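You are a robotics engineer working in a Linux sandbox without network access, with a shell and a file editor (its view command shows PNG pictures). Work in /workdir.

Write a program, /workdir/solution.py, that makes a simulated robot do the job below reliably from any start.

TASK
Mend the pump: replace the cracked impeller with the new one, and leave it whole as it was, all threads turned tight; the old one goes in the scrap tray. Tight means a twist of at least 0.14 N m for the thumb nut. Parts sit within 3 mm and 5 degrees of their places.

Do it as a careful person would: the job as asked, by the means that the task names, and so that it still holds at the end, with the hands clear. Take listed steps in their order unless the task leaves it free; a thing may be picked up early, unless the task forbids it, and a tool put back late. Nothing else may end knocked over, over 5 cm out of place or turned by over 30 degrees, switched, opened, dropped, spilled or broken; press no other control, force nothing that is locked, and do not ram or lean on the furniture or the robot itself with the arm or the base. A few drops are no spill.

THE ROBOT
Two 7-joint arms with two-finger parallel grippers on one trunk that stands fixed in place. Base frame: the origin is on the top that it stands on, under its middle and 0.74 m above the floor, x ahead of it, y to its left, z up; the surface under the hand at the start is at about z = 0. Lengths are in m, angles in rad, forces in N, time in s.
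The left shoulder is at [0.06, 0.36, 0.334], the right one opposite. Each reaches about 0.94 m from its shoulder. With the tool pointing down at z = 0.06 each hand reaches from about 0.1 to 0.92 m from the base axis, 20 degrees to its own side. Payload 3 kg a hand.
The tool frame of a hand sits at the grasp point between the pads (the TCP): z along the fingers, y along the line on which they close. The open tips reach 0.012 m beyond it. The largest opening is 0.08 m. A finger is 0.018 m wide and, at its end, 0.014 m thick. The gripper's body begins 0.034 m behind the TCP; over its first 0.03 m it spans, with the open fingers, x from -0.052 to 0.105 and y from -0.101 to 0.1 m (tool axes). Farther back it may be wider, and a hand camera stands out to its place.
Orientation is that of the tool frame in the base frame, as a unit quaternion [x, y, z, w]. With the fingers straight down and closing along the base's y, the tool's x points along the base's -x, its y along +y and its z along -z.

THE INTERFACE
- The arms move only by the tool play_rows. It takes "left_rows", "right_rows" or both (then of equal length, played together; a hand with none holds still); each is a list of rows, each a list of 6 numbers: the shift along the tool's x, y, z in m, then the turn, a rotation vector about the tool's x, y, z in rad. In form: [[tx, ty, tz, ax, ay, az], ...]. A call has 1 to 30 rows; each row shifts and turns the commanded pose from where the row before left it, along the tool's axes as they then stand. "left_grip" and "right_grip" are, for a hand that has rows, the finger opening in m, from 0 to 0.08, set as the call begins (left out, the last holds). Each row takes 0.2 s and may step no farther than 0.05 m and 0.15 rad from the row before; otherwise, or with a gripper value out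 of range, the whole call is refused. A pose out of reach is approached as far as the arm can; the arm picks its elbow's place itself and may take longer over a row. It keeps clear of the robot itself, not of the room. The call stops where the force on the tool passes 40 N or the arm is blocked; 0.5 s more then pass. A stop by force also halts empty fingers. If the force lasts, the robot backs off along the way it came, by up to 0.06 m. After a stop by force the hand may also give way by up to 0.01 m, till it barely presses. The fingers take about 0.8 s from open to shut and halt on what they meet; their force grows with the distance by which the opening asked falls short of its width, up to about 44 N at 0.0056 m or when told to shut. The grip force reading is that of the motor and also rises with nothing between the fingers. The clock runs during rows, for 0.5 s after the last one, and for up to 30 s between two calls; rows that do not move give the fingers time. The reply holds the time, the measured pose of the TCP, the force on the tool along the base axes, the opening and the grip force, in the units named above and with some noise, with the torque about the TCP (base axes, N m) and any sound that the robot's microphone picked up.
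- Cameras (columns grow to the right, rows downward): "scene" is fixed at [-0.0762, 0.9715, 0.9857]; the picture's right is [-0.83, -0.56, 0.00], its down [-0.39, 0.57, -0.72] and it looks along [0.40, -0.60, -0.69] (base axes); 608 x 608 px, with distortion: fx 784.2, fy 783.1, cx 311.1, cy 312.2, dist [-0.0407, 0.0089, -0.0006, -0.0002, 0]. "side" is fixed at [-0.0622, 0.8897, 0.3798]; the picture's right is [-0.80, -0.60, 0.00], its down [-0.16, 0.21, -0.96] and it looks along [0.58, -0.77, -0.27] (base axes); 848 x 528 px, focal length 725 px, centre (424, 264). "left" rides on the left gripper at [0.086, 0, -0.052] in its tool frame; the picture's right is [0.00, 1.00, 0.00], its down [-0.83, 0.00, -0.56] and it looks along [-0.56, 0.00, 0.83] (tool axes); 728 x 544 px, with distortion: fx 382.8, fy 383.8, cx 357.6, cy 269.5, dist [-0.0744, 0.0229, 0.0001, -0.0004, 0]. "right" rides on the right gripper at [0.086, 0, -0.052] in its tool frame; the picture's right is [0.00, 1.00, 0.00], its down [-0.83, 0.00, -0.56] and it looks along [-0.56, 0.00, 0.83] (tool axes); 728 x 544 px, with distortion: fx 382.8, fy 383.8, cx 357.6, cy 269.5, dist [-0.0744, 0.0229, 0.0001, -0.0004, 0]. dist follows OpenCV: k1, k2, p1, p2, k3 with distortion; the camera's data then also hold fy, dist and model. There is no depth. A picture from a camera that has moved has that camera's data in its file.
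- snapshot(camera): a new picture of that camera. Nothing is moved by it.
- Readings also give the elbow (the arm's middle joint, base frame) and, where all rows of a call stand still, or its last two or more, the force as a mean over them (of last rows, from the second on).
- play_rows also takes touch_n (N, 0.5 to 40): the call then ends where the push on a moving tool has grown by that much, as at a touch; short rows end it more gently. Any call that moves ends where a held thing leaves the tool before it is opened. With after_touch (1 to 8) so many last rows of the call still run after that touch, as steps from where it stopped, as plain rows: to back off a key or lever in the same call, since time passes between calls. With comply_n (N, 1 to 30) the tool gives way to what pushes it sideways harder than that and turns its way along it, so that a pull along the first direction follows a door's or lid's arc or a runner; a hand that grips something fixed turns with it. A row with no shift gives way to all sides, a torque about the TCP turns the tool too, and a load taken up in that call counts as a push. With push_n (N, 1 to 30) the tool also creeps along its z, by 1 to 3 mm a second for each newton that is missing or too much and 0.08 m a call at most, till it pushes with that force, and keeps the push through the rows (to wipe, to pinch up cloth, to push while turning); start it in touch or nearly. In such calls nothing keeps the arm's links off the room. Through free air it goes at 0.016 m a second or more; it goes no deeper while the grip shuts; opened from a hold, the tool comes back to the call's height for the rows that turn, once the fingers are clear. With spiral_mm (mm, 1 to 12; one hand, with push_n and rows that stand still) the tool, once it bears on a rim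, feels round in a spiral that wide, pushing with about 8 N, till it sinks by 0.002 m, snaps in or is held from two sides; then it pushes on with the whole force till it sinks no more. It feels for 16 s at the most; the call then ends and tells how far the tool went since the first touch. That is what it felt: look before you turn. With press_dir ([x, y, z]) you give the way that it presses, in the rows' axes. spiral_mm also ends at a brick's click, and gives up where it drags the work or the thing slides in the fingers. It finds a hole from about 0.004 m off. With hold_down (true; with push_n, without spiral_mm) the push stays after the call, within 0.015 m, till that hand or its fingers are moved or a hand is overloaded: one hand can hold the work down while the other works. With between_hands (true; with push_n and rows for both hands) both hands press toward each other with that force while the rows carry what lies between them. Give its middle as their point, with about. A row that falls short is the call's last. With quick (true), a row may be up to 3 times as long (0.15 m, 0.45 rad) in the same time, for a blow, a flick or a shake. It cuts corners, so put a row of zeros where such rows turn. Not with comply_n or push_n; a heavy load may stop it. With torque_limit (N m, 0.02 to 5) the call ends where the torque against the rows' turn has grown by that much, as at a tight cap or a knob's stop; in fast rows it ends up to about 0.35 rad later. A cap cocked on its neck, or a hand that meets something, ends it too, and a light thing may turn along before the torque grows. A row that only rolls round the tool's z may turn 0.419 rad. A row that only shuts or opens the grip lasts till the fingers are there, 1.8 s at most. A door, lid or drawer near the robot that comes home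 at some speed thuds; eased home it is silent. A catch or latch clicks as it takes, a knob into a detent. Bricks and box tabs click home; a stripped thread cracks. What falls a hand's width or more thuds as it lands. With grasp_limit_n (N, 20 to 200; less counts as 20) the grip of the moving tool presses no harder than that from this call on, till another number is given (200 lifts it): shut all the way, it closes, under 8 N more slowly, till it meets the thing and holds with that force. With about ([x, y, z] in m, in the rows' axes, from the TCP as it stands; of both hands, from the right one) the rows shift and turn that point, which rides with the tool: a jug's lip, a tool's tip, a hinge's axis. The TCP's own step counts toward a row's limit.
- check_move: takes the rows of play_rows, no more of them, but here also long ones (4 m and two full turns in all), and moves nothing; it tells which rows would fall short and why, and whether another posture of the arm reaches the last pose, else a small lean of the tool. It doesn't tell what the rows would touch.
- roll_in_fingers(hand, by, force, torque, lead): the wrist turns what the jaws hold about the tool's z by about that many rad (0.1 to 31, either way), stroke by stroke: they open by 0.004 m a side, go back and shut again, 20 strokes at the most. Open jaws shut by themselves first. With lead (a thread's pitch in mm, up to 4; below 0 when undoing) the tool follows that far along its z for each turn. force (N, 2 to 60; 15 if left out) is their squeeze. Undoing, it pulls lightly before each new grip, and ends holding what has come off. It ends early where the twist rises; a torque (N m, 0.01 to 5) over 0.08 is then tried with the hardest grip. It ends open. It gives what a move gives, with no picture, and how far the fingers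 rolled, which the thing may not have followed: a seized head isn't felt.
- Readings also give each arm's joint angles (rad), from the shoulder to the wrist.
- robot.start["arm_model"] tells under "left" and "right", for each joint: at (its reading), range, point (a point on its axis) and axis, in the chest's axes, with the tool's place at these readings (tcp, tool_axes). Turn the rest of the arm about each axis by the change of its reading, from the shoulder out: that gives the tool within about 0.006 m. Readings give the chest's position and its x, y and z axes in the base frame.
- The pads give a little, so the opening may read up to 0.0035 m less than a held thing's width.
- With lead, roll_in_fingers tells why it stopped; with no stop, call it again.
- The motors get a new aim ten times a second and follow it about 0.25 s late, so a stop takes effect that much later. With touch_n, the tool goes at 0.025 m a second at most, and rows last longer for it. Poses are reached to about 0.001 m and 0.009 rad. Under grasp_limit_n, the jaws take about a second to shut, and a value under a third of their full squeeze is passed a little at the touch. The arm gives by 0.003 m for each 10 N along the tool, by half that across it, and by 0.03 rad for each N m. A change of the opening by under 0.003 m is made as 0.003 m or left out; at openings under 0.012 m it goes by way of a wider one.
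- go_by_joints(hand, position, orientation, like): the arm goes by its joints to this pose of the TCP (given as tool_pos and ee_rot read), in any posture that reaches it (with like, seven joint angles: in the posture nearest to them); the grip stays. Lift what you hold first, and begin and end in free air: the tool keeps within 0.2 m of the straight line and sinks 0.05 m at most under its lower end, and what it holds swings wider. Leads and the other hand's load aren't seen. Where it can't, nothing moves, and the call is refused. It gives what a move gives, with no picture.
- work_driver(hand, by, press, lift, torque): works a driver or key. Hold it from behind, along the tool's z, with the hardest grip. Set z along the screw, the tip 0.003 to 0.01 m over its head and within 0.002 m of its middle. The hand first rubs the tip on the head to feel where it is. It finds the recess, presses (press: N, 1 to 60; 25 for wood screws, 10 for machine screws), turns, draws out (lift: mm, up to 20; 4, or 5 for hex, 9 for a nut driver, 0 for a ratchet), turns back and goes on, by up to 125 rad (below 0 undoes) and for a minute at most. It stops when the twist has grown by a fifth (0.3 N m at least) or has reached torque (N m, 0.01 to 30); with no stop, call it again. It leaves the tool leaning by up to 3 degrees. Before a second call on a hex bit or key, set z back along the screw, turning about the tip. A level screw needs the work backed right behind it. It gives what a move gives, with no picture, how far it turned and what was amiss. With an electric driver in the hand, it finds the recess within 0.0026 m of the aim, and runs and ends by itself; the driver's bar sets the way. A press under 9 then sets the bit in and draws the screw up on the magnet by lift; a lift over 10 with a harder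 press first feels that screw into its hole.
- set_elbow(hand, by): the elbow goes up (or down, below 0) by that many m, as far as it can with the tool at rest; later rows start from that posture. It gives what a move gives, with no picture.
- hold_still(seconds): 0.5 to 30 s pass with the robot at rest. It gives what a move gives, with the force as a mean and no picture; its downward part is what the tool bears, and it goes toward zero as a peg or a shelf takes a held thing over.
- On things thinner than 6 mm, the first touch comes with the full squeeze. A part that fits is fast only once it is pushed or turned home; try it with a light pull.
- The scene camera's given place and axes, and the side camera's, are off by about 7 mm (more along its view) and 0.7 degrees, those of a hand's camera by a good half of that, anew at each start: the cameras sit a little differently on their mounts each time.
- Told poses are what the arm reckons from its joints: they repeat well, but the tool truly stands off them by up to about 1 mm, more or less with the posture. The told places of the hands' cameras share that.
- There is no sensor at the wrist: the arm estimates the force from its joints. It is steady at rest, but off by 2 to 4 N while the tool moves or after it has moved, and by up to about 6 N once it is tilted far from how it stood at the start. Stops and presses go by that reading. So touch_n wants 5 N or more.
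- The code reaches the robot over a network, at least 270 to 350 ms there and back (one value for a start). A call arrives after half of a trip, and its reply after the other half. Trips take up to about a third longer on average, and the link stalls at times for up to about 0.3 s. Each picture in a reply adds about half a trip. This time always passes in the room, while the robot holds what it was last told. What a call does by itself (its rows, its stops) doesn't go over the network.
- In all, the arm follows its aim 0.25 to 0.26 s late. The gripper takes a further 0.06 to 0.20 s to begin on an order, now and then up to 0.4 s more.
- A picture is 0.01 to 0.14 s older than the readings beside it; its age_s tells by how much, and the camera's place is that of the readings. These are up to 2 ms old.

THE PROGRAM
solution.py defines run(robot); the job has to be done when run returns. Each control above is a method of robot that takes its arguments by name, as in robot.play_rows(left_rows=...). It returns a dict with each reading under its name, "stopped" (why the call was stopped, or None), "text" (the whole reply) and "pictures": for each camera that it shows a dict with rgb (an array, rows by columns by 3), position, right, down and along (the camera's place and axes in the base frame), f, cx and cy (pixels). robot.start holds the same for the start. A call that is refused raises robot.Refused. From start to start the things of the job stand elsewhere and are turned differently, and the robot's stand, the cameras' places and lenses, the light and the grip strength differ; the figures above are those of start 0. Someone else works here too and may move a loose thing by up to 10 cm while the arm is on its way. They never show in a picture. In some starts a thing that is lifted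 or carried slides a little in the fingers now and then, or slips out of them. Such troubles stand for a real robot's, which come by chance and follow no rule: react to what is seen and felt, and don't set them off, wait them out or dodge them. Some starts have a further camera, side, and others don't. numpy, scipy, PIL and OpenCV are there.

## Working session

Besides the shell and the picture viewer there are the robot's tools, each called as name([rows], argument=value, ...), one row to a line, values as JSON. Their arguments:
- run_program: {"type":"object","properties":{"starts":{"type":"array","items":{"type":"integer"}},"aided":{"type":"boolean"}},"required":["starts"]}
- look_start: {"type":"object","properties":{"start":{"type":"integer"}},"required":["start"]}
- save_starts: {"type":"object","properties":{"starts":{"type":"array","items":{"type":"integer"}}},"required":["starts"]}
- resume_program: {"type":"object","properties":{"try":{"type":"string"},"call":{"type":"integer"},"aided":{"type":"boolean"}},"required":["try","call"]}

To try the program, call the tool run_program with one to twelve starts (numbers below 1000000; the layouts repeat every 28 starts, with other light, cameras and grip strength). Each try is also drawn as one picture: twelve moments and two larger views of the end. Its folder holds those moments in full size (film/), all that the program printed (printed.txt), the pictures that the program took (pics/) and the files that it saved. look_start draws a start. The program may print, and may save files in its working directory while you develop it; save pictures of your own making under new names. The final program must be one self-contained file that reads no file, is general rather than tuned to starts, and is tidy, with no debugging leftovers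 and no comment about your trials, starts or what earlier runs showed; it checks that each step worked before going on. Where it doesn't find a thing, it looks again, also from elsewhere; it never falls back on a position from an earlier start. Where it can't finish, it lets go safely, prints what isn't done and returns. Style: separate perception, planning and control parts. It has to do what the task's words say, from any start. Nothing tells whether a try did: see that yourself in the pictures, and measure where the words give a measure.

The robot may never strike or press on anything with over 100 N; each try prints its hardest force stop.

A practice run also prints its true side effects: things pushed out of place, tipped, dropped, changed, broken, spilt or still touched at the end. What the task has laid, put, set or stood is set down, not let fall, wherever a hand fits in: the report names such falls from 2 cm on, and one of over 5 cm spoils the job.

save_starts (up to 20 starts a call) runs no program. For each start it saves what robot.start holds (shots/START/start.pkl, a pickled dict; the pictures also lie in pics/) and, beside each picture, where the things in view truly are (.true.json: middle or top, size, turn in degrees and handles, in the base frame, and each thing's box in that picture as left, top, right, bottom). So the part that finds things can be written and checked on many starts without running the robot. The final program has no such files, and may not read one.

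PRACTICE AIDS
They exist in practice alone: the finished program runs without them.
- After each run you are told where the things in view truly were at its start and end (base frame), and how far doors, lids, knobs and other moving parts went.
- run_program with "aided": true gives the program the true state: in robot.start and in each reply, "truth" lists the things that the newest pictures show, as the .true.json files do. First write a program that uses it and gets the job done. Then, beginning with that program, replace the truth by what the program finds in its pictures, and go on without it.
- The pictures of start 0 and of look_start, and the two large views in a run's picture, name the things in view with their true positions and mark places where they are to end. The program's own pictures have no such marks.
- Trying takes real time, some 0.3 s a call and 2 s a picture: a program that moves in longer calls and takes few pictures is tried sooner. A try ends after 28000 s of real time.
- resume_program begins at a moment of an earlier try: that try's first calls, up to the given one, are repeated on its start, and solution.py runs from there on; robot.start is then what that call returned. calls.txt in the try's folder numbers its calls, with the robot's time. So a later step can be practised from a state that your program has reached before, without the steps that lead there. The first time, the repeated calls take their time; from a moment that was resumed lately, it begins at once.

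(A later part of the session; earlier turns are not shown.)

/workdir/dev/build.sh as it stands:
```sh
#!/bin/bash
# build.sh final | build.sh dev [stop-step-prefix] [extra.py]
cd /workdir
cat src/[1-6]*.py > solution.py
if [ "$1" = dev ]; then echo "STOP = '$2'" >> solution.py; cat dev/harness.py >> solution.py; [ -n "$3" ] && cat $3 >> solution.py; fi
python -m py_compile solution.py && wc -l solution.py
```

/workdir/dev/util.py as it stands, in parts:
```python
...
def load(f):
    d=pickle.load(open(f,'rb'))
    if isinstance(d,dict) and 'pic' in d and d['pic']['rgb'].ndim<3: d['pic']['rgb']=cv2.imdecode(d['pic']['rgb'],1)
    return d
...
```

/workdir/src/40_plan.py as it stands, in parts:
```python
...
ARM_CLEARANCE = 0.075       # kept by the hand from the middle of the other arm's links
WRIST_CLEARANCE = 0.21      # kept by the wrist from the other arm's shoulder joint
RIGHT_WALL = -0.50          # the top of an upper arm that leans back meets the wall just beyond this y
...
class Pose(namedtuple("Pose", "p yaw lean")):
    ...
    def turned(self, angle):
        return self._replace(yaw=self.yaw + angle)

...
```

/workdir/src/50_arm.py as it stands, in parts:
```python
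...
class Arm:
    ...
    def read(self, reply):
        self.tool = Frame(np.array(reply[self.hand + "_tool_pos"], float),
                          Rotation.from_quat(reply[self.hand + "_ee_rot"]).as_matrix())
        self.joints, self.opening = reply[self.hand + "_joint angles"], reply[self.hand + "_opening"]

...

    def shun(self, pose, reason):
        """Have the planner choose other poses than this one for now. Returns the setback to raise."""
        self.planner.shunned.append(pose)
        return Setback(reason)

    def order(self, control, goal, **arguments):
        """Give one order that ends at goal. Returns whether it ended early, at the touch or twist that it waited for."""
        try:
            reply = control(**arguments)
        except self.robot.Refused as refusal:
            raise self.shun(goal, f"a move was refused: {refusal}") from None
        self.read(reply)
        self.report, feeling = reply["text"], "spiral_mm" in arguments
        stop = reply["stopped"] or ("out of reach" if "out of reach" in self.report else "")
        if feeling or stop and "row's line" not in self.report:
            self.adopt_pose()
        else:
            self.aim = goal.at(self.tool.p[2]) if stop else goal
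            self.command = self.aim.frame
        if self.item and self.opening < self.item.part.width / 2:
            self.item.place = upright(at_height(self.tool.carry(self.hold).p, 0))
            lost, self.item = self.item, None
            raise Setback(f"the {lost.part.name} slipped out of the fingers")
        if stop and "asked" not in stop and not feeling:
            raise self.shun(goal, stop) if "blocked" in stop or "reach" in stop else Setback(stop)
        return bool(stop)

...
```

```bash
cd /workdir && cat > /tmp/b.py <<'E'
import pickle,numpy as np
np.set_printoptions(precision=3,suppress=True,linewidth=220)
OK,REF,FO,FR,names=pickle.load(open('/tmp/ref.pkl','rb'))
i=names.index('wrist')
for h in('left','right'):
  for lab,S,F in(('ok',OK,FO),('ref',REF,FR)):
    idx=[k for k in np.argsort(F[:,i,names.index('shax')]) if S[k][2]==h]
    idx=idx[:12] if lab=='ok' else idx[-14:]
    for k in idx: print(h,lab,S[k][0],S[k][1],np.array(S[k][3]),np.array(S[k][4])[:2],'wr:shax %.3f upper %.3f base %.3f | bar:base %.3f cam:base %.3f w7:base %.3f'%tuple(F[k,names.index(a),names.index(b)] for a,b in(('wrist','shax'),('wrist','upper'),('wrist','base'),('bar','base'),('cam','base'),('w-7','base'))))
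E
python /tmp/b.py
```

```text
left ok 022_start17/ 547 [ 1.323  0.33   0.021  1.977 -0.005  1.087  0.002] [ 0.03 -0.49] wr:shax 0.209 upper 0.255 base 0.255 | bar:base 0.162 cam:base 0.210 w7:base 0.204
left ok 022_start17/ 15 [ 1.316  0.319  0.033  1.991 -0.016  1.08   0.012] [ 0.012 -0.489] wr:shax 0.209 upper 0.257 base 0.257 | bar:base 0.164 cam:base 0.211 w7:base 0.204
left ok 023_start12/ 241 [ 1.251  0.592  0.009  1.723 -0.007  0.827  0.784] [ 0.038 -0.351] wr:shax 0.211 upper 0.244 base 0.244 | bar:base 0.176 cam:base 0.178 w7:base 0.222
left ok 022_start5/l 241 [ 1.26   0.616 -0.012  1.679  0.005  0.846  1.957] [ 0.026 -0.494] wr:shax 0.213 upper 0.245 base 0.245 | bar:base 0.213 cam:base 0.151 w7:base 0.228
left ok 023_start5/l 241 [ 1.258  0.614 -0.009  1.682  0.003  0.841  1.958] [ 0.059 -0.351] wr:shax 0.215 upper 0.245 base 0.245 | bar:base 0.213 cam:base 0.151 w7:base 0.227
left ok 022_start24/ 256 [ 1.255  0.881 -0.014  1.333  0.012  0.927  0.777] [ 0.044 -0.492] wr:shax 0.217 upper 0.233 base 0.232 | bar:base 0.211 cam:base 0.170 w7:base 0.231
left ok 022_start17/ 150 [ 1.332  0.319  0.051  2.21  -0.028  0.614 -0.473] [ 0.012 -0.489] wr:shax 0.221 upper 0.277 base 0.277 | bar:base 0.199 cam:base 0.204 w7:base 0.204
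left ok 022_start17/ 280 [ 1.33   0.326  0.012  2.145 -0.003  0.922  0.005] [ 0.031 -0.492] wr:shax 0.222 upper 0.274 base 0.274 | bar:base 0.194 cam:base 0.236 w7:base 0.229
left ok 022_start17/ 447 [ 1.34   0.318  0.042  2.213 -0.017  0.609 -0.478] [ 0.03  -0.492] wr:shax 0.223 upper 0.278 base 0.278 | bar:base 0.200 cam:base 0.205 w7:base 0.205
left ok 023_start6/l 239 [ 1.201  0.677  0.021  1.571 -0.017  0.895 -0.775] [ 0.051 -0.351] wr:shax 0.232 upper 0.258 base 0.258 | bar:base 0.201 cam:base 0.250 w7:base 0.249
left ok 022_start26/ 241 [1.225 0.485 0.009 1.887 0.171 0.834 1.025] [ 0.026 -0.49 ] wr:shax 0.234 upper 0.274 base 0.274 | bar:base 0.202 cam:base 0.176 w7:base 0.241
left ok 023_start26/ 243 [1.227 0.489 0.003 1.88  0.182 0.848 1.021] [ 0.045 -0.349] wr:shax 0.236 upper 0.275 base 0.275 | bar:base 0.204 cam:base 0.177 w7:base 0.243
left ref 022_start24/ 238 [ 1.245  0.81   0.     1.339 -0.003  0.989  0.787] [ 0.044 -0.492] wr:shax 0.216 upper 0.233 base 0.233 | bar:base 0.212 cam:base 0.170 w7:base 0.231
right ok 024_start3/l 15 [ 1.309  0.447 -0.009  1.95   0.007  0.747 -0.005] [-1.084 -0.602] wr:shax 0.201 upper 0.238 base 0.252 | bar:base 0.144 cam:base 0.207 w7:base 0.206
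right ok 022_start2/l 204 [ 1.215  0.442  0.072  1.977 -0.044  0.726 -3.501] [-0.799 -0.649] wr:shax 0.206 upper 0.261 base 0.265 | bar:base 0.174 cam:base 0.171 w7:base 0.218
right ok 022_start24/ 271 [ 1.21   0.684  0.026  1.754 -0.017  0.857  0.012] [-0.824 -0.649] wr:shax 0.207 upper 0.265 base 0.261 | bar:base 0.174 cam:base 0.242 w7:base 0.241
right ok 023_start26/ 144 [ 1.257  0.449  0.035  1.958 -0.023  0.74  -2.733] [-1.096 -0.614] wr:shax 0.207 upper 0.244 base 0.258 | bar:base 0.144 cam:base 0.213 w7:base 0.213
right ok 023_start2/l 142 [ 1.216  0.438  0.07   1.981 -0.038  0.719 -3.512] [-1.077 -0.613] wr:shax 0.214 upper 0.252 base 0.266 | bar:base 0.175 cam:base 0.171 w7:base 0.219
right ok 022_start5/l 251 [ 1.169  0.833  0.035  1.23  -0.023  1.525  0.01 ] [-0.819 -0.649] wr:shax 0.216 upper 0.270 base 0.270 | bar:base 0.197 cam:base 0.266 w7:base 0.267
right ok 022_start26/ 17 [ 1.285  0.304  0.033  1.937 -0.01   1.351  0.009] [-0.817 -0.653] wr:shax 0.218 upper 0.243 base 0.270 | bar:base 0.192 cam:base 0.240 w7:base 0.229
right ok 022_start14/ 15 [ 1.218  0.408  0.042  1.778 -0.019  1.405  0.009] [-0.81  -0.649] wr:shax 0.221 upper 0.261 base 0.276 | bar:base 0.188 cam:base 0.248 w7:base 0.241
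right ok 024_start3/l 27 [ 1.311  0.447 -0.01   1.951  0.007  0.744 -0.005] [-1.531 -0.34 ] wr:shax 0.222 upper 0.236 base 0.252 | bar:base 0.143 cam:base 0.206 w7:base 0.206
right ok 022_start0/l 261 [ 1.164  0.819  0.016  1.326 -0.012  0.995  0.01 ] [-0.826 -0.654] wr:shax 0.222 upper 0.278 base 0.278 | bar:base 0.222 cam:base 0.277 w7:base 0.278
right ok 022_start5/l 256 [ 1.216  0.618  0.024  1.915 -0.021  0.611 -0.377] [-0.819 -0.649] wr:shax 0.224 upper 0.282 base 0.276 | bar:base 0.189 cam:base 0.241 w7:base 0.241
right ok 023_start4/l 143 [ 1.23   0.393  0.066  2.056 -0.038  0.696 -3.503] [-1.084 -0.613] wr:shax 0.224 upper 0.256 base 0.273 | bar:base 0.183 cam:base 0.165 w7:base 0.220
right ref 023_start4/l 283 [1.267 1.091 0.    1.03  0.    1.02  0.   ] [-1.086 -0.611] wr:shax 0.167 upper 0.223 base 0.216 | bar:base 0.172 cam:base 0.216 w7:base 0.216
right ref 023_start12/ 253 [ 1.25   0.859  0.     1.463  0.     0.819 -0.392] [-1.089 -0.613] wr:shax 0.183 upper 0.240 base 0.234 | bar:base 0.164 cam:base 0.231 w7:base 0.227
right ref 022_start5/l 263 [ 1.242  0.954  0.     1.015  0.     1.623 -0.   ] [-0.819 -0.649] wr:shax 0.186 upper 0.237 base 0.237 | bar:base 0.166 cam:base 0.233 w7:base 0.234
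right ref 022_start5/l 260 [ 1.242  0.954  0.     1.015  0.     1.623 -0.   ] [-0.819 -0.649] wr:shax 0.186 upper 0.237 base 0.237 | bar:base 0.166 cam:base 0.233 w7:base 0.234
right ref 023_start26/ 256 [ 1.234  1.073  0.     1.064  0.     1.005 -0.393] [-1.089 -0.611] wr:shax 0.188 upper 0.245 base 0.238 | bar:base 0.187 cam:base 0.256 w7:base 0.238
right ref 022_start26/ 369 [1.233 0.858 0.    1.185 0.    1.548 0.   ] [-0.819 -0.654] wr:shax 0.189 upper 0.242 base 0.242 | bar:base 0.170 cam:base 0.239 w7:base 0.239
right ref 024_start3/l 51 [1.3   0.447 0.    1.95  0.    0.745 0.   ] [-0.485 -0.379] wr:shax 0.193 upper 0.253 base 0.253 | bar:base 0.144 cam:base 0.207 w7:base 0.207
right ref 024_start3/l 12 [1.22  0.666 0.    1.577 0.    0.899 0.   ] [-1.084 -0.602] wr:shax 0.197 upper 0.254 base 0.257 | bar:base 0.179 cam:base 0.248 w7:base 0.248
right ref 024_start3/l 40 [1.3   0.666 0.    1.577 0.    0.899 0.   ] [-2.135 -0.504] wr:shax 0.199 upper 0.176 base 0.210 | bar:base 0.123 cam:base 0.193 w7:base 0.193
right ref 024_start3/l 49 [1.22  0.666 0.    1.577 0.    0.899 0.   ] [-0.487 -0.379] wr:shax 0.205 upper 0.257 base 0.257 | bar:base 0.179 cam:base 0.248 w7:base 0.248
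right ref 024_start3/l 24 [1.22  0.666 0.    1.577 0.    0.899 0.   ] [-1.531 -0.34 ] wr:shax 0.209 upper 0.248 base 0.257 | bar:base 0.179 cam:base 0.248 w7:base 0.248
right ref 023_start26/ 263 [1.19  0.956 0.    1.223 0.302 0.898 1.738] [-1.087 -0.613] wr:shax 0.211 upper 0.270 base 0.268 | bar:base 0.228 cam:base 0.213 w7:base 0.267
right ref 023_start26/ 270 [1.19  0.957 0.    1.222 0.302 0.899 1.739] [-1.084 -0.611] wr:shax 0.211 upper 0.270 base 0.268 | bar:base 0.228 cam:base 0.213 w7:base 0.267
right ref 024_start3/l 37 [1.22  0.979 0.    1.022 0.    1.141 0.   ] [-2.135 -0.504] wr:shax 0.214 upper 0.223 base 0.249 | bar:base 0.206 cam:base 0.249 w7:base 0.249
```

```bash
cd /workdir && python - <<'E'
def sub(f,a,b):
    s=open(f).read(); assert s.count(a)==1,(f,a,s.count(a)); open(f,'w').write(s.replace(a,b))
sub('src/40_plan.py','WRIST_CLEARANCE = 0.21 ','WRIST_CLEARANCE = 0.193')
sub('src/50_arm.py','''    def shun(self, pose, reason):
        """Have the planner choose other poses than this one for now. Returns the setback to raise."""
        self.planner.shunned.append(pose)
''','''    def shun(self, pose, reason, turns=(0,)):
        """Have the planner avoid this pose, turned by these angles, for now. Returns the setback to raise."""
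        self.planner.shunned += [pose.turned(angle) for angle in turns]
''')
sub('src/50_arm.py','''self.shun(goal, f"a move was refused: {refusal}") from''','''self.shun(goal, f"a move was refused: {refusal}", np.arange(4) * np.pi / 4) from''')
E
time OMP_NUM_THREADS=1 python dev/f1.py "[0]" 2 4 11 12 14 17 24 26 5 6; dev/build.sh dev ""
```

```text
 2/0 via2 hR cR nL0.45 via2 hR 35s
 4/0 via2 hR via2 cL nL0.35 via2 hR 31s
11/0 via2 hR cR nL0.70 [fit the new impeller: the new impeller has to be gripped anew] nL via2 hR via2 via2 via2 via2 37s
12/0 via2 hR via2 cL nR0.35 via2 hL via2 29s
14/0 hR cR nL0.45 via2 hR via2 39s
17/0 via2 hL cL nL0.25 hL via2 17s
24/0 via2 hL cL nR0.25 via2 hL via2 15s
26/0 via2 hR via2 cL0.15 via2 nR0.25 hR via2 via2 25s
 5/0 via2 hL cL nR hL via2 22s
 6/0 via2 hL cL nL via2 hR via2 via2 17s
1570 solution.py
real	2m20.684s
user	4m7.125s
sys	0m16.074s
```

run_program(starts=[30,32,42,43,54,29,37,44,46,48,49,50], aided=true)

```text
start 30: the program ran to its end; ended at 1264 s after 539 calls; force stops 0; side effects: none; picture: runs/025_start30/film.png
truly, at the start (base frame, m): pump jig middle [0.231, 0.074, 0.047], turned -114.0 degrees; pump housing middle [0.237, 0.063, 0.081], turned -114.0 degrees; new impeller middle [0.285, 0.402, 0.015], turned -122.0 degrees; thumb nut middle [0.273, 0.056, 0.091], turned -114.0 degrees; thumb nut middle [0.226, 0.12, 0.091], turned -114.0 degrees; thumb nut middle [0.194, 0.047, 0.091], turned -114.0 degrees; scrap top [0.298, -0.138, 0.004], turned -96.0 degrees; pump leaflet middle [0.502, 0.168, 0.133], turned -90.0 degrees; yellow t-shirt middle [0.275, 0.614, 0.035], its own corners (two of the hem, then the upper outer ends) [[0.28, 0.694, 0.002], [0.298, 0.618, 0.001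], [0.177, 0.597, 0.001], [0.348, 0.674, 0.003]], the middle of its top edge [0.222, 0.522, 0.002], 17% lying open; spares tray middle [0.275, 0.367, 0.01], turned -122.0 degrees; scrap tray middle [0.298, -0.138, 0.01], turned -96.0 degrees
truly, at the end (base frame, m): pump jig middle [0.229, 0.071, 0.047], turned -115.0 degrees; pump housing middle [0.234, 0.06, 0.081], turned -115.0 degrees; new impeller middle [0.229, 0.071, 0.068], turned -148.0 degrees; thumb nut middle [0.271, 0.051, 0.091], turned -72.0 degrees; thumb nut middle [0.225, 0.117, 0.091], turned -63.0 degrees; thumb nut middle [0.191, 0.044, 0.091], turned -72.0 degrees; cracked impeller middle [0.303, -0.146, 0.015], turned -164.0 degrees; scrap top [0.298, -0.138, 0.004], turned -96.0 degrees; yellow t-shirt middle [0.275, 0.614, 0.035], its own corners (two of the hem, then the upper outer ends) [[0.28, 0.694, 0.002], [0.298, 0.618, 0.001], [0.177, 0.597, 0.001], [0.348, 0.674, 0.003]], the middle of its top edge [0.222, 0.522, 0.002], 17% lying open
screw on thumb nut 1: a move was refused: it found no way there; nothing moved
The pump is mended.

start 32: the program ran to its end; ended at 1396 s after 585 calls; force stops 0; side effects: none; picture: runs/025_start32/film.png
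truly, at the start (base frame, m): pump jig middle [0.217, 0.06, 0.047], turned -114.0 degrees; pump housing middle [0.222, 0.048, 0.081], turned -114.0 degrees; new impeller middle [0.292, 0.382, 0.015], turned -115.0 degrees; thumb nut middle [0.259, 0.041, 0.091], turned -114.0 degrees; thumb nut middle [0.212, 0.105, 0.091], turned -114.0 degrees; thumb nut middle [0.179, 0.032, 0.091], turned -114.0 degrees; scrap top [0.256, -0.175, 0.004], turned -97.0 degrees; pump leaflet middle [0.495, 0.064, 0.133], turned -92.0 degrees; yellow t-shirt middle [0.275, 0.614, 0.035], its own corners (two of the hem, then the upper outer ends) [[0.28, 0.694, 0.002], [0.298, 0.618, 0.001], [0.177, 0.597, 0.001], [0.348, 0.674, 0.003]], the middle of its top edge [0.222, 0.522, 0.002], 17% lying open; spares tray middle [0.286, 0.346, 0.01], turned -115.0 degrees
truly, at the end (base frame, m): pump jig middle [0.218, 0.058, 0.047], turned -114.0 degrees; pump housing middle [0.223, 0.047, 0.081], turned -114.0 degrees; new impeller middle [0.218, 0.058, 0.068], turned -62.0 degrees; thumb nut middle [0.26, 0.039, 0.091], turned -66.0 degrees; thumb nut middle [0.213, 0.104, 0.091], turned -63.0 degrees; thumb nut middle [0.181, 0.031, 0.091], turned -66.0 degrees; cracked impeller middle [0.259, -0.179, 0.015], turned -76.0 degrees; scrap top [0.256, -0.176, 0.004], turned -97.0 degrees
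fit the new impeller: the new impeller doesn't go home on the shaft
fit the new impeller: the new impeller has shifted in the fingers
fit the new impeller: the new impeller slipped out of the fingers
The pump is mended.

start 42: the program ran to its end; ended at 660 s after 269 calls; force stops 0; side effects: none; picture: runs/025_start42/film.png
truly, at the start (base frame, m): pump jig middle [0.214, 0.11, 0.047], turned -84.0 degrees; pump housing middle [0.224, 0.103, 0.081], turned -84.0 degrees; new impeller middle [0.28, 0.399, 0.015], turned -118.0 degrees; thumb nut middle [0.26, 0.115, 0.091], turned -84.0 degrees; thumb nut middle [0.187, 0.147, 0.091], turned -84.0 degrees; thumb nut middle [0.196, 0.068, 0.091], turned -84.0 degrees; scrap top [0.3, -0.154, 0.004], turned -75.0 degrees; pump leaflet middle [0.495, -0.002, 0.133], turned -92.0 degrees; yellow t-shirt middle [0.275, 0.614, 0.035], its own corners (two of the hem, then the upper outer ends) [[0.28, 0.694, 0.002], [0.298, 0.618, 0.001], [0.177, 0.597, 0.001], [0.348, 0.674, 0.003]], the middle of its top edge [0.222, 0.522, 0.002], 17% lying open; spares tray middle [0.272, 0.364, 0.01], turned -118.0 degrees
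truly, at the end (base frame, m): pump jig middle [0.214, 0.11, 0.047], turned -84.0 degrees; pump housing middle [0.431, 0.296, 0.027], turned 152.0 degrees; new impeller middle [0.342, -0.002, 0.011], turned 135.0 degrees; thumb nut middle [0.213, -0.03, 0.007], turned 16.0 degrees; thumb nut middle [0.283, -0.02, 0.007], turned -53.0 degrees; thumb nut middle [0.332, 0.23, 0.007], turned -122.0 degrees; cracked impeller middle [0.301, -0.152, 0.015], turned -137.0 degrees; scrap top [0.3, -0.154, 0.004], turned -75.0 degrees; pump leaflet middle [0.495, -0.002, 0.133], turned -92.0 degrees; scrap tray middle [0.3, -0.154, 0.01], turned -75.0 degrees; spares tray middle [0.272, 0.364, 0.01], turned -118.0 degrees
take off thumb nut 2: the thumb nut slipped out of the fingers
fit the new impeller: the new impeller has to be gripped anew
fit the new impeller: there is no free way for the hand
fit the new impeller: there is no free way for the hand
fit the new impeller: there is no free way for the hand
fit the new impeller: there is no free way for the hand
fit the new impeller: there is no free way for the hand
fit the new impeller: there is no free way for the hand
fit the new impeller: there is no free way for the hand
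fit the new impeller: there is no free way for the hand
fit the new impeller: there is no free way for the hand
draw the hands clear: there is no free way for the hand
draw the hands clear: there is no free way for the hand
Not done: fit the new impeller; put the housing back; screw on thumb nut 1; screw on thumb nut 2; screw on thumb nut 3; tighten thumb nut 1; tighten thumb nut 2; tighten thumb nut 3; check the pump; draw the hands clear

start 43: the program ran to its end; ended at 1286 s after 552 calls; force stops 0; side effects: none; picture: runs/025_start43/film.png
truly, at the start (base frame, m): pump jig middle [0.213, 0.069, 0.047], turned -60.0 degrees; pump housing middle [0.225, 0.067, 0.081], turned -60.0 degrees; new impeller middle [0.345, 0.325, 0.015], turned -99.0 degrees; thumb nut middle [0.252, 0.092, 0.091], turned -60.0 degrees; thumb nut middle [0.173, 0.092, 0.091], turned -60.0 degrees; thumb nut middle [0.212, 0.023, 0.091], turned -60.0 degrees; cracked impeller middle [0.213, 0.069, 0.068], turned -60.0 degrees; scrap top [0.321, -0.224, 0.004], turned -58.0 degrees; pump leaflet middle [0.549, 0.063, 0.133], turned -89.0 degrees; spares tray middle [0.35, 0.289, 0.01], turned -99.0 degrees; scrap tray middle [0.321, -0.224, 0.01], turned -58.0 degrees; yellow t-shirt middle [0.325, 0.564, 0.035], its own corners (two of the hem, then the upper outer ends) [[0.329, 0.644, 0.002], [0.348, 0.569, 0.001], [0.226, 0.547, 0.001], [0.398, 0.624, 0.003]], the middle of its top edge [0.272, 0.472, 0.002], 17% lying open
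truly, at the end (base frame, m): pump jig middle [0.21, 0.069, 0.047], turned -59.0 degrees; pump housing middle [0.222, 0.067, 0.081], turned -59.0 degrees; new impeller middle [0.21, 0.069, 0.068], turned -14.0 degrees; thumb nut middle [0.249, 0.092, 0.091], turned 168.0 degrees; thumb nut middle [0.169, 0.091, 0.091], turned 17.0 degrees; thumb nut middle [0.21, 0.023, 0.091], turned -12.0 degrees; cracked impeller middle [0.321, -0.228, 0.015], turned -109.0 degrees; scrap top [0.321, -0.225, 0.004], turned -59.0 degrees; yellow t-shirt middle [0.325, 0.564, 0.035], its own corners (two of the hem, then the upper outer ends) [[0.329, 0.644, 0.002], [0.348, 0.569, 0.001], [0.226, 0.547, 0.001], [0.398, 0.624, 0.003]], the middle of its top edge [0.272, 0.472, 0.002], 17% lying open
fit the new impeller: a move was refused: it found no way there; nothing moved
The pump is mended.

start 54: the program ran to its end; ended at 1285 s after 566 calls; force stops 0; side effects: none; picture: runs/025_start54/film.png
truly, at the start (base frame, m): pump jig middle [0.176, 0.085, 0.047], turned -110.0 degrees; pump housing middle [0.182, 0.075, 0.081], turned -110.0 degrees; new impeller middle [0.315, 0.37, 0.015], turned -100.0 degrees; thumb nut middle [0.219, 0.069, 0.091], turned -110.0 degrees; thumb nut middle [0.168, 0.131, 0.091], turned -110.0 degrees; thumb nut middle [0.14, 0.056, 0.091], turned -110.0 degrees; cracked impeller middle [0.176, 0.085, 0.068], turned -110.0 degrees; scrap top [0.249, -0.227, 0.004], turned -75.0 degrees; pump leaflet middle [0.508, -0.029, 0.133], turned -85.0 degrees; yellow t-shirt middle [0.275, 0.564, 0.035], its own corners (two of the hem, then the upper outer ends) [[0.279, 0.644, 0.002], [0.298, 0.569, 0.001],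 [0.176, 0.547, 0.001], [0.348, 0.624, 0.003]], the middle of its top edge [0.222, 0.472, 0.002], 17% lying open; spares tray middle [0.319, 0.334, 0.01], turned -100.0 degrees
truly, at the end (base frame, m): pump jig middle [0.173, 0.082, 0.047], turned -111.0 degrees; pump housing middle [0.179, 0.071, 0.081], turned -110.0 degrees; new impeller middle [0.173, 0.082, 0.068], turned -122.0 degrees; thumb nut middle [0.216, 0.066, 0.091], turned 87.0 degrees; thumb nut middle [0.165, 0.127, 0.091], turned -81.0 degrees; thumb nut middle [0.137, 0.053, 0.091], turned 75.0 degrees; cracked impeller middle [0.247, -0.227, 0.015], turned -47.0 degrees; scrap top [0.249, -0.227, 0.004], turned -75.0 degrees; yellow t-shirt middle [0.275, 0.564, 0.035], its own corners (two of the hem, then the upper outer ends) [[0.279, 0.644, 0.002], [0.298, 0.569, 0.001], [0.176, 0.547, 0.001], [0.348, 0.624, 0.003]], the middle of its top edge [0.222, 0.472, 0.002], 17% lying open
fit the new impeller: a move was refused: it found no way there; nothing moved
fit the new impeller: the new impeller doesn't go home on the shaft
The pump is mended.

start 29: the program ran to its end; ended at 1308 s after 575 calls; force stops 1, the hardest at 40 N; side effects: none; picture: runs/025_start29/film.png
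truly, at the start (base frame, m): pump jig middle [0.264, -0.053, 0.047], turned -58.0 degrees; pump housing middle [0.277, -0.055, 0.081], turned -58.0 degrees; new impeller middle [0.395, 0.238, 0.015], turned -122.0 degrees; thumb nut middle [0.303, -0.028, 0.091], turned -58.0 degrees; thumb nut middle [0.224, -0.032, 0.091], turned -58.0 degrees; thumb nut middle [0.266, -0.099, 0.091], turned -58.0 degrees; cracked impeller middle [0.264, -0.053, 0.068], turned -58.0 degrees; scrap top [0.388, -0.322, 0.004], turned -106.0 degrees; pump leaflet middle [0.621, -0.106, 0.133], turned -87.0 degrees; scrap tray middle [0.388, -0.322, 0.01], turned -106.0 degrees; spares tray middle [0.386, 0.203, 0.01], turned -122.0 degrees; yellow t-shirt middle [0.375, 0.464, 0.035], its own corners (two of the hem, then the upper outer ends) [[0.38, 0.544, 0.002], [0.398, 0.468, 0.001], [0.277, 0.447, 0.001], [0.448, 0.524, 0.003]], the middle of its top edge [0.322, 0.372, 0.002], 17% lying open
truly, at the end (base frame, m): pump jig middle [0.259, -0.057, 0.047], turned -59.0 degrees; pump housing middle [0.272, -0.059, 0.081], turned -59.0 degrees; new impeller middle [0.259, -0.057, 0.068], turned 103.0 degrees; thumb nut middle [0.299, -0.033, 0.091], turned -15.0 degrees; thumb nut middle [0.219, -0.035, 0.091], turned 177.0 degrees; thumb nut middle [0.26, -0.103, 0.091], turned 143.0 degrees; cracked impeller middle [0.391, -0.327, 0.015], turned -35.0 degrees; scrap top [0.388, -0.323, 0.004], turned -106.0 degrees
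screw on thumb nut 3: the thumb nut has shifted in the fingers
screw on thumb nut 3: stopped in row 1 (right hand): the force on the tool passed its limit at 40 N (the readings are from after the stop); the commanded pose is now the measured one
The pump is mended.

start 37: the program ran to its end; ended at 1248 s after 523 calls; force stops 0; side effects: none; picture: runs/025_start37/film.png
truly, at the start (base frame, m): pump jig middle [0.256, -0.041, 0.047], turned -104.0 degrees; pump housing middle [0.264, -0.051, 0.081], turned -104.0 degrees; new impeller middle [0.423, 0.304, 0.015], turned -86.0 degrees; thumb nut middle [0.301, -0.053, 0.091], turned -104.0 degrees; thumb nut middle [0.244, 0.003, 0.091], turned -104.0 degrees; thumb nut middle [0.224, -0.074, 0.091], turned -104.0 degrees; cracked impeller middle [0.256, -0.041, 0.068], turned -104.0 degrees; scrap top [0.388, -0.297, 0.004], turned -86.0 degrees; pump leaflet middle [0.588, -0.046, 0.133], turned -90.0 degrees; scrap tray middle [0.388, -0.297, 0.01], turned -86.0 degrees; spares tray middle [0.435, 0.27, 0.01], turned -86.0 degrees
truly, at the end (base frame, m): pump jig middle [0.255, -0.038, 0.047], turned -104.0 degrees; pump housing middle [0.262, -0.049, 0.081], turned -104.0 degrees; new impeller middle [0.255, -0.038, 0.068], turned 129.0 degrees; thumb nut middle [0.299, -0.05, 0.091], turned -30.0 degrees; thumb nut middle [0.242, 0.006, 0.091], turned -61.0 degrees; thumb nut middle [0.223, -0.071, 0.091], turned -50.0 degrees; cracked impeller middle [0.391, -0.301, 0.015], turned -59.0 degrees; scrap top [0.388, -0.298, 0.004], turned -86.0 degrees; yellow t-shirt middle [0.375, 0.514, 0.035], its own corners (two of the hem, then the upper outer ends) [[0.38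, 0.594, 0.002], [0.398, 0.518, 0.001], [0.277, 0.497, 0.001], [0.448, 0.574, 0.003]], the middle of its top edge [0.322, 0.422, 0.002], 17% lying open
take off thumb nut 1: the thumb nut slipped out of the fingers
The pump is mended.

start 44: the program ran to its end; ended at 1258 s after 542 calls; force stops 0; side effects: none; picture: runs/025_start44/film.png
truly, at the start (base frame, m): pump jig middle [0.223, -0.032, 0.047], turned -12.0 degrees; pump housing middle [0.233, -0.024, 0.081], turned -12.0 degrees; new impeller middle [0.42, 0.286, 0.015], turned -114.0 degrees; thumb nut middle [0.233, 0.013, 0.091], turned -12.0 degrees; thumb nut middle [0.18, -0.047, 0.091], turned -12.0 degrees; thumb nut middle [0.258, -0.063, 0.091], turned -12.0 degrees; scrap top [0.396, -0.236, 0.004], turned -120.0 degrees; pump leaflet middle [0.626, -0.058, 0.133], turned -89.0 degrees; spares tray middle [0.415, 0.25, 0.01], turned -114.0 degrees; scrap tray middle [0.396, -0.236, 0.01], turned -120.0 degrees
truly, at the end (base frame, m): pump jig middle [0.221, -0.031, 0.047], turned -12.0 degrees; pump housing middle [0.231, -0.024, 0.081], turned -12.0 degrees; new impeller middle [0.221, -0.031, 0.068], turned 141.0 degrees; thumb nut middle [0.231, 0.014, 0.091], turned -121.0 degrees; thumb nut middle [0.177, -0.045, 0.091], turned 43.0 degrees; thumb nut middle [0.255, -0.062, 0.091], turned -94.0 degrees; cracked impeller middle [0.398, -0.24, 0.015], turned -5.0 degrees; scrap top [0.397, -0.237, 0.004], turned -120.0 degrees; yellow t-shirt middle [0.375, 0.514, 0.035], its own corners (two of the hem, then the upper outer ends) [[0.379, 0.594, 0.002], [0.398, 0.519, 0.001], [0.277, 0.497, 0.001], [0.448, 0.574, 0.003]], the middle of its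 top edge [0.322, 0.422, 0.002], 17% lying open
screw on thumb nut 1: the thumb nut has been moved
The pump is mended.

start 46: the program ran to its end; ended at 1368 s after 582 calls; force stops 1, the hardest at 40 N; side effects: none; picture: runs/025_start46/film.png
truly, at the start (base frame, m): pump jig middle [0.166, -0.096, 0.047], turned -83.0 degrees; pump housing middle [0.176, -0.103, 0.081], turned -83.0 degrees; new impeller middle [0.325, 0.276, 0.015], turned -112.0 degrees; thumb nut middle [0.211, -0.09, 0.091], turned -83.0 degrees; thumb nut middle [0.138, -0.059, 0.091], turned -83.0 degrees; thumb nut middle [0.148, -0.138, 0.091], turned -83.0 degrees; cracked impeller middle [0.166, -0.096, 0.068], turned -83.0 degrees; scrap top [0.403, -0.308, 0.004], turned -60.0 degrees; pump leaflet middle [0.555, 0.029, 0.133], turned -93.0 degrees; scrap tray middle [0.403, -0.308, 0.01], turned -60.0 degrees; spares tray middle [0.321, 0.24, 0.01], turned -112.0 degrees
truly, at the end (base frame, m): pump jig middle [0.167, -0.097, 0.047], turned -82.0 degrees; pump housing middle [0.177, -0.104, 0.081], turned -82.0 degrees; new impeller middle [0.167, -0.097, 0.068], turned -147.0 degrees; thumb nut middle [0.212, -0.091, 0.091], turned -41.0 degrees; thumb nut middle [0.138, -0.061, 0.091], turned 2.0 degrees; thumb nut middle [0.149, -0.14, 0.091], turned -40.0 degrees; cracked impeller middle [0.401, -0.309, 0.015], turned -135.0 degrees; scrap top [0.403, -0.308, 0.004], turned -60.0 degrees
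take off the housing: the housing slipped out of the fingers
screw on thumb nut 2: the thumb nut doesn't go into its place
screw on thumb nut 3: the thumb nut slipped out of the fingers
The pump is mended.

start 48: the program ran to its end; ended at 1213 s after 535 calls; force stops 0; side effects: none; picture: runs/025_start48/film.png
truly, at the start (base frame, m): pump jig middle [0.317, 0.066, 0.047], turned -127.0 degrees; pump housing middle [0.319, 0.054, 0.081], turned -127.0 degrees; new impeller middle [0.392, 0.349, 0.015], turned -97.0 degrees; thumb nut middle [0.354, 0.038, 0.091], turned -127.0 degrees; thumb nut middle [0.322, 0.112, 0.091], turned -127.0 degrees; thumb nut middle [0.274, 0.048, 0.091], turned -127.0 degrees; scrap top [0.35, -0.2, 0.004], turned -58.0 degrees; pump leaflet middle [0.611, -0.055, 0.133], turned -92.0 degrees; spares tray middle [0.398, 0.313, 0.01], turned -97.0 degrees; scrap tray middle [0.35, -0.2, 0.01], turned -58.0 degrees; yellow t-shirt middle [0.375, 0.564, 0.035], its own corners (two of the hem, then the upper outer ends) [[0.38, 0.644, 0.002], [0.398, 0.568, 0.001], [0.277, 0.547, 0.001], [0.448, 0.624, 0.003]], the middle of its top edge [0.322, 0.472, 0.002], 17% lying open
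truly, at the end (base frame, m): pump jig middle [0.314, 0.065, 0.047], turned -127.0 degrees; pump housing middle [0.317, 0.052, 0.081], turned -127.0 degrees; new impeller middle [0.314, 0.065, 0.068], turned 126.0 degrees; thumb nut middle [0.351, 0.037, 0.091], turned -84.0 degrees; thumb nut middle [0.319, 0.11, 0.091], turned -75.0 degrees; thumb nut middle [0.272, 0.046, 0.091], turned 119.0 degrees; cracked impeller middle [0.351, -0.197, 0.015], turned -156.0 degrees; scrap top [0.35, -0.2, 0.004], turned -58.0 degrees; yellow t-shirt middle [0.375, 0.564, 0.035], its own corners (two of the hem, then the upper outer ends) [[0.38, 0.644, 0.002], [0.398, 0.568, 0.001], [0.277, 0.547, 0.001], [0.448, 0.624, 0.003]], the middle of its top edge [0.322, 0.472, 0.002], 17% lying open
The pump is mended.

start 49: the program ran to its end; ended at 1237 s after 542 calls; force stops 0; side effects: none; picture: runs/025_start49/film.png
truly, at the start (base frame, m): pump jig middle [0.288, 0.044, 0.047], turned -97.0 degrees; pump housing middle [0.297, 0.035, 0.081], turned -97.0 degrees; new impeller middle [0.368, 0.306, 0.015], turned -114.0 degrees; thumb nut middle [0.334, 0.038, 0.091], turned -97.0 degrees; thumb nut middle [0.271, 0.087, 0.091], turned -97.0 degrees; thumb nut middle [0.26, 0.007, 0.091], turned -97.0 degrees; cracked impeller middle [0.288, 0.044, 0.068], turned -97.0 degrees; scrap top [0.378, -0.222, 0.004], turned -101.0 degrees; pump leaflet middle [0.63, 0.015, 0.133], turned -90.0 degrees; scrap tray middle [0.378, -0.222, 0.01], turned -101.0 degrees; spares tray middle [0.363, 0.27, 0.01], turned -114.0 degrees; yellow t-shirt middle [0.375, 0.564, 0.035], its own corners (two of the hem, then the upper outer ends) [[0.38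, 0.644, 0.002], [0.398, 0.568, 0.001], [0.277, 0.547, 0.001], [0.448, 0.624, 0.003]], the middle of its top edge [0.322, 0.472, 0.002], 17% lying open
truly, at the end (base frame, m): pump jig middle [0.288, 0.044, 0.047], turned -97.0 degrees; pump housing middle [0.296, 0.035, 0.081], turned -97.0 degrees; new impeller middle [0.288, 0.044, 0.068], turned -75.0 degrees; thumb nut middle [0.333, 0.038, 0.091], turned -49.0 degrees; thumb nut middle [0.27, 0.087, 0.091], turned -54.0 degrees; thumb nut middle [0.26, 0.008, 0.091], turned 131.0 degrees; cracked impeller middle [0.38, -0.224, 0.015], turned -135.0 degrees; scrap top [0.378, -0.222, 0.004], turned -101.0 degrees; yellow t-shirt middle [0.375, 0.564, 0.035], its own corners (two of the hem, then the upper outer ends) [[0.38, 0.644, 0.002], [0.398, 0.568, 0.001], [0.277, 0.547, 0.001], [0.448, 0.624, 0.003]], the middle of its top edge [0.322, 0.472, 0.002], 17% lying open
fit the new impeller: the new impeller has been moved
The pump is mended.

start 50: the program ran to its end; ended at 1257 s after 546 calls; force stops 0; side effects: none; picture: runs/025_start50/film.png
truly, at the start (base frame, m): pump jig middle [0.223, 0.05, 0.047], turned -48.0 degrees; pump housing middle [0.235, 0.05, 0.081], turned -48.0 degrees; new impeller middle [0.331, 0.315, 0.015], turned -111.0 degrees; thumb nut middle [0.257, 0.081, 0.091], turned -48.0 degrees; thumb nut middle [0.179, 0.064, 0.091], turned -48.0 degrees; thumb nut middle [0.233, 0.005, 0.091], turned -48.0 degrees; scrap top [0.346, -0.198, 0.004], turned -97.0 degrees; pump leaflet middle [0.565, 0.036, 0.133], turned -94.0 degrees; scrap tray middle [0.346, -0.198, 0.01], turned -97.0 degrees; spares tray middle [0.328, 0.279, 0.01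], turned -111.0 degrees; yellow t-shirt middle [0.325, 0.564, 0.035], its own corners (two of the hem, then the upper outer ends) [[0.329, 0.644, 0.002], [0.348, 0.569, 0.001], [0.226, 0.547, 0.001], [0.398, 0.624, 0.003]], the middle of its top edge [0.272, 0.472, 0.002], 17% lying open
truly, at the end (base frame, m): pump jig middle [0.221, 0.048, 0.047], turned -46.0 degrees; pump housing middle [0.233, 0.049, 0.081], turned -46.0 degrees; new impeller middle [0.221, 0.048, 0.068], turned -110.0 degrees; thumb nut middle [0.254, 0.079, 0.091], turned 3.0 degrees; thumb nut middle [0.176, 0.06, 0.091], turned 115.0 degrees; thumb nut middle [0.232, 0.003, 0.091], turned 153.0 degrees; cracked impeller middle [0.343, -0.202, 0.015], turned -86.0 degrees; scrap top [0.346, -0.198, 0.004], turned -97.0 degrees; yellow t-shirt middle [0.325, 0.564, 0.035], its own corners (two of the hem, then the upper outer ends) [[0.329, 0.644, 0.002], [0.348, 0.569, 0.001], [0.226, 0.547, 0.001], [0.398, 0.624, 0.003]], the middle of its top edge [0.272, 0.472, 0.002], 17% lying open
screw on thumb nut 2: the thumb nut has been moved
The pump is mended.
```

```bash
cd /workdir; python dev/lg.py 025_start42 240 269 'new impeller' | cut -c1-200; head -5 runs/025_start42/note.txt
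```

```text
240 look scrap_impeller>set_down T[0.28, 0.399, 0.015] -118 0
241 r lower [ 0.3009 -0.1516  0.0292] e[ 0.5 -0.3  0. ] y0.32 l-0.00 F[0.1 0.9 0.6] Mz0.15 op0.0127 STOP T[0.28, 0.399, 0.015] -118 0
242 r grip [ 0.3009 -0.1516  0.0291] e[ 0.5 -0.3 -0.1] y0.32 l-0.00 F[0.2 0.9 0.7] Mz0.16 op0.0257 T[0.28, 0.399, 0.015] -118 0
243 r rise [ 0.3005 -0.1517  0.0642] e[ 0.1 -0.4 -0. ] y0.32 l-0.00 F[ 1.   0.3 -0.3] Mz-0.03 op0.0257 T[0.28, 0.399, 0.015] -118 0
244 look scrap_impeller>set_down T[0.28, 0.399, 0.015] -118 0
245 r travel [ 0.3001 -0.152   0.0947] e[-0.3 -0.7  0.5] y0.32 l-0.00 F[ 0.5  1.3 -0.4] Mz-0.03 op0.0257 T[0.28, 0.399, 0.015] -118 0
246 r J [ 0.4499 -0.3502  0.66  ] e[ 0.1 -0.4  0. ] y0.03 l0.00 F[0.4 2.3 2.6] Mz-0.07 op0.0257 T[0.28, 0.399, 0.015] -118 0
247 l J [0.3272 0.3635 0.1521] e[-0.6 -0.2 -0.2] y0.01 l0.45 F[-0.9 -1.4  1.2] Mz0.09 op0.0800 T[0.28, 0.399, 0.015] -118 0
248 look locate>views_around T[0.28, 0.399, 0.015] -118 0
249 l grip [0.3273 0.3638 0.1523] e[-0.5  0.1  0. ] y0.01 l0.45 F[-0.9 -1.4  1.2] Mz0.08 op0.0263 T[0.28, 0.399, 0.015] -118 0
250 l J [0.2851 0.3977 0.1166] e[-0.4 -0.1 -0.2] y-0.22 l0.70 F[-1.9 -1.7  1.1] Mz0.08 op0.0263 T[0.28, 0.399, 0.015] -118 0
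251 l lower [0.2852 0.398  0.0719] e[-0.3  0.2  0.1] y-0.22 l0.70 F[-0.8 -2.   2. ] Mz0.02 op0.0263 T[0.28, 0.399, 0.015] -118 0
252 look bring>pick_up T[0.28, 0.399, 0.015] -118 0
253 l pick_up [0.2851 0.3979 0.072 ] e[-0.3  0.5  0.2] y-0.22 l0.70 F[-1. -2.  2.] Mz0.02 op0.0263 T[0.28, 0.399, 0.015] -118 0
254 l lower [0.2856 0.3972 0.0316] e[ 0.2 -0.2 -0.2] y-0.22 l0.70 F[-1.4 -1.4  1.1] Mz0.07 op0.0263 T[0.28, 0.399, 0.015] -118 0
255 l grip [0.2855 0.3973 0.0317] e[ 0.1 -0.1 -0.1] y-0.22 l0.70 F[-1.2 -1.1  1.6] Mz0.12 op0.0117 T[0.279, 0.398, 0.015] -118 1
256 l rise [0.2851 0.3975 0.0614] e[-0.3  0.1 -0.4] y-0.22 l0.70 F[-1.2 -0.8  1. ] Mz-0.05 op0.0116 T[0.279, 0.398, 0.044] -118 1
257 l recover [0.286  0.3976 0.1066] e[ 0.6  0.2 -0.2] y-0.22 l0.70 F[-1.9 -1.4  1. ] Mz-0.01 op0.0116 T[0.28, 0.398, 0.089] -118 1
258 l travel [0.2856 0.3964 0.1879] e[ 0.2 -1.   0.2] y-0.22 l0.70 F[-2.5 -0.9  0.1] Mz0.09 op0.0116 T[0.28, 0.397, 0.171] -118 1
259 l J [ 0.3401 -0.0064  0.1877] e[ 0.1 -0.7 -0. ] y-2.08 l0.70 F[0.6 0.8 0.2] Mz0.13 op0.0121 T[0.343, -0.001, 0.171] 135 1
260 l lower [ 0.34   -0.0068  0.0685] e[-0.  -1.1  0.8] y-2.08 l0.70 F[0.3 0.6 0.4] Mz0.20 op0.0121 T[0.343, -0.001, 0.051] 135 0
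261 look park>set_down T[0.343, -0.001, 0.051] 135 0
262 l lower [ 0.3392 -0.0071  0.0277] e[-0.8 -1.4  0. ] y-2.08 l0.70 F[1.4 0.1 1.8] Mz0.20 op0.0121 STOP T[0.342, -0.002, 0.011] 135 0
263 l grip [ 0.3393 -0.0069  0.0277] e[-0.7 -1.2  0. ] y-2.08 l0.70 F[1.5 0.2 1.2] Mz0.21 op0.0261 T[0.342, -0.002, 0.011] 135 0
264 l rise [ 0.3391 -0.0067  0.063 ] e[-0.9 -1.   0.3] y-2.08 l0.70 F[0.2 0.3 1.1] Mz0.00 op0.0261 T[0.342, -0.002, 0.011] 135 0
265 look park>set_down T[0.342, -0.002, 0.011] 135 0
266 l grip [ 0.3392 -0.0067  0.0627] e[-0.8 -1.   0. ] y-2.08 l0.70 F[0.1 0.5 1.2] Mz0.00 op0.0381 T[0.342, -0.002, 0.011] 135 0
267 l rise [ 0.3398 -0.0063  0.0982] e[-0.2 -0.6  0.5] y-2.08 l0.70 F[-0.3  0.9  1.1] Mz0.11 op0.0381 T[0.342, -0.002, 0.011] 135 0
268 l grip [ 0.3397 -0.0064  0.098 ] e[-0.3 -0.7  0.3] y-2.08 l0.70 F[-0.3  0.9  1. ] Mz0.12 op0.0501 T[0.342, -0.002, 0.011] 135 0
269 l rise [ 0.3396 -0.0061  0.1329] e[-0.4 -0.4  0.2] y-2.08 l0.70 F[0.7 1.9 1. ] Mz0.15 op0.0501 T[0.342, -0.002, 0.011] 135 0
== find the pump and the trays call 0 t 0.0
   4 search_pump  [0.213  0.1095 0.    ] yaw -84.0 tilt 0.0
   4 search_leaflet  [0.398  0.0045 0.    ] yaw -2.0 tilt 0.0
   4 search_tray blue [0.273 0.363 0.   ] yaw 63.0 tilt 0.0
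   4 search_tray red [ 0.2975 -0.154   0.    ] yaw 105.0 tilt 0.0
```

```bash
cd /workdir && grep -h -B3 -A3 SETBACK runs/025_start32/note.txt runs/025_start54/note.txt | cut -c1-130; grep SETBACK runs/025_start{29,46,30,43,37,42}/note.txt | grep -v "no free" | cut -c1-130
```

```text
   256 find_part new impeller [0.292  0.3822 0.004 ] yaw 64.3 tilt 0.0
   263 refine_pump  [ 0.2167  0.0596 -0.    ] yaw -114.2 tilt 0.0
   263 refine_held new impeller [-0.0064  0.0001  0.0234] yaw 58.4 tilt 159.9 s=0.28
SETBACK call 269 the new impeller doesn't go home on the shaft
   274 shows_ground wood True
   278 find_part new impeller [ 0.283  -0.0496 -0.    ] yaw 29.2 tilt 0.0
   283 find_part new impeller [ 0.2832 -0.0488 -0.    ] yaw 29.3 tilt 0.0
   290 refine_pump  [ 0.2169  0.0597 -0.    ] yaw -114.2 tilt 0.0
   290 refine_held new impeller [-0.0002 -0.0001  0.0304] yaw 48.8 tilt 179.9 s=0.55
SETBACK call 290 the new impeller has shifted in the fingers
   301 search_tray red None
   301 find_part new impeller [ 0.2864 -0.0501  0.    ] yaw 29.1 tilt 0.0
   308 find_part new impeller [ 0.2849 -0.049  -0.    ] yaw 28.3 tilt 0.0
--
== fit the new impeller call 250 t 579.3
   254 search_tray blue [0.319  0.3335 0.    ] yaw 79.0 tilt 0.0
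   254 find_part new impeller [0.316  0.3702 0.004 ] yaw 79.0 tilt 0.0
SETBACK call 258 a move was refused: it found no way there; nothing moved
   261 search_tray blue [0.3185 0.333  0.    ] yaw 79.0 tilt 0.0
   261 find_part new impeller [0.3154 0.3698 0.004 ] yaw -11.1 tilt 0.0
   265 find_part new impeller [0.3157 0.3697 0.004 ] yaw -11.2 tilt 0.0
   272 refine_pump  [0.174  0.0833 0.    ] yaw -111.3 tilt 0.0
   272 refine_held new impeller [-0.0057  0.0004  0.0263] yaw 30.6 tilt 160.2 s=0.79
SETBACK call 278 the new impeller doesn't go home on the shaft
   283 shows_ground wood True
   287 find_part new impeller [ 0.1519 -0.0868 -0.    ] yaw 43.0 tilt 0.0
   290 find_part new impeller [ 0.1518 -0.0867 -0.    ] yaw 42.9 tilt 0.0
runs/025_start29/note.txt:SETBACK call 442 the thumb nut has shifted in the fingers
runs/025_start29/note.txt:SETBACK call 501 stopped in row 1 (right hand): the force on the tool passed its limit at 40 N (the read
runs/025_start46/note.txt:SETBACK call 228 the housing slipped out of the fingers
runs/025_start46/note.txt:SETBACK call 386 the thumb nut doesn't go into its place
runs/025_start46/note.txt:SETBACK call 466 the thumb nut slipped out of the fingers
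runs/025_start30/note.txt:SETBACK call 293 a move was refused: it found no way there; nothing moved
runs/025_start43/note.txt:SETBACK call 264 a move was refused: it found no way there; nothing moved
runs/025_start37/note.txt:SETBACK call 80 the thumb nut slipped out of the fingers
runs/025_start42/note.txt:SETBACK call 144 the thumb nut slipped out of the fingers
runs/025_start42/note.txt:SETBACK call 256 the new impeller has to be gripped anew
```

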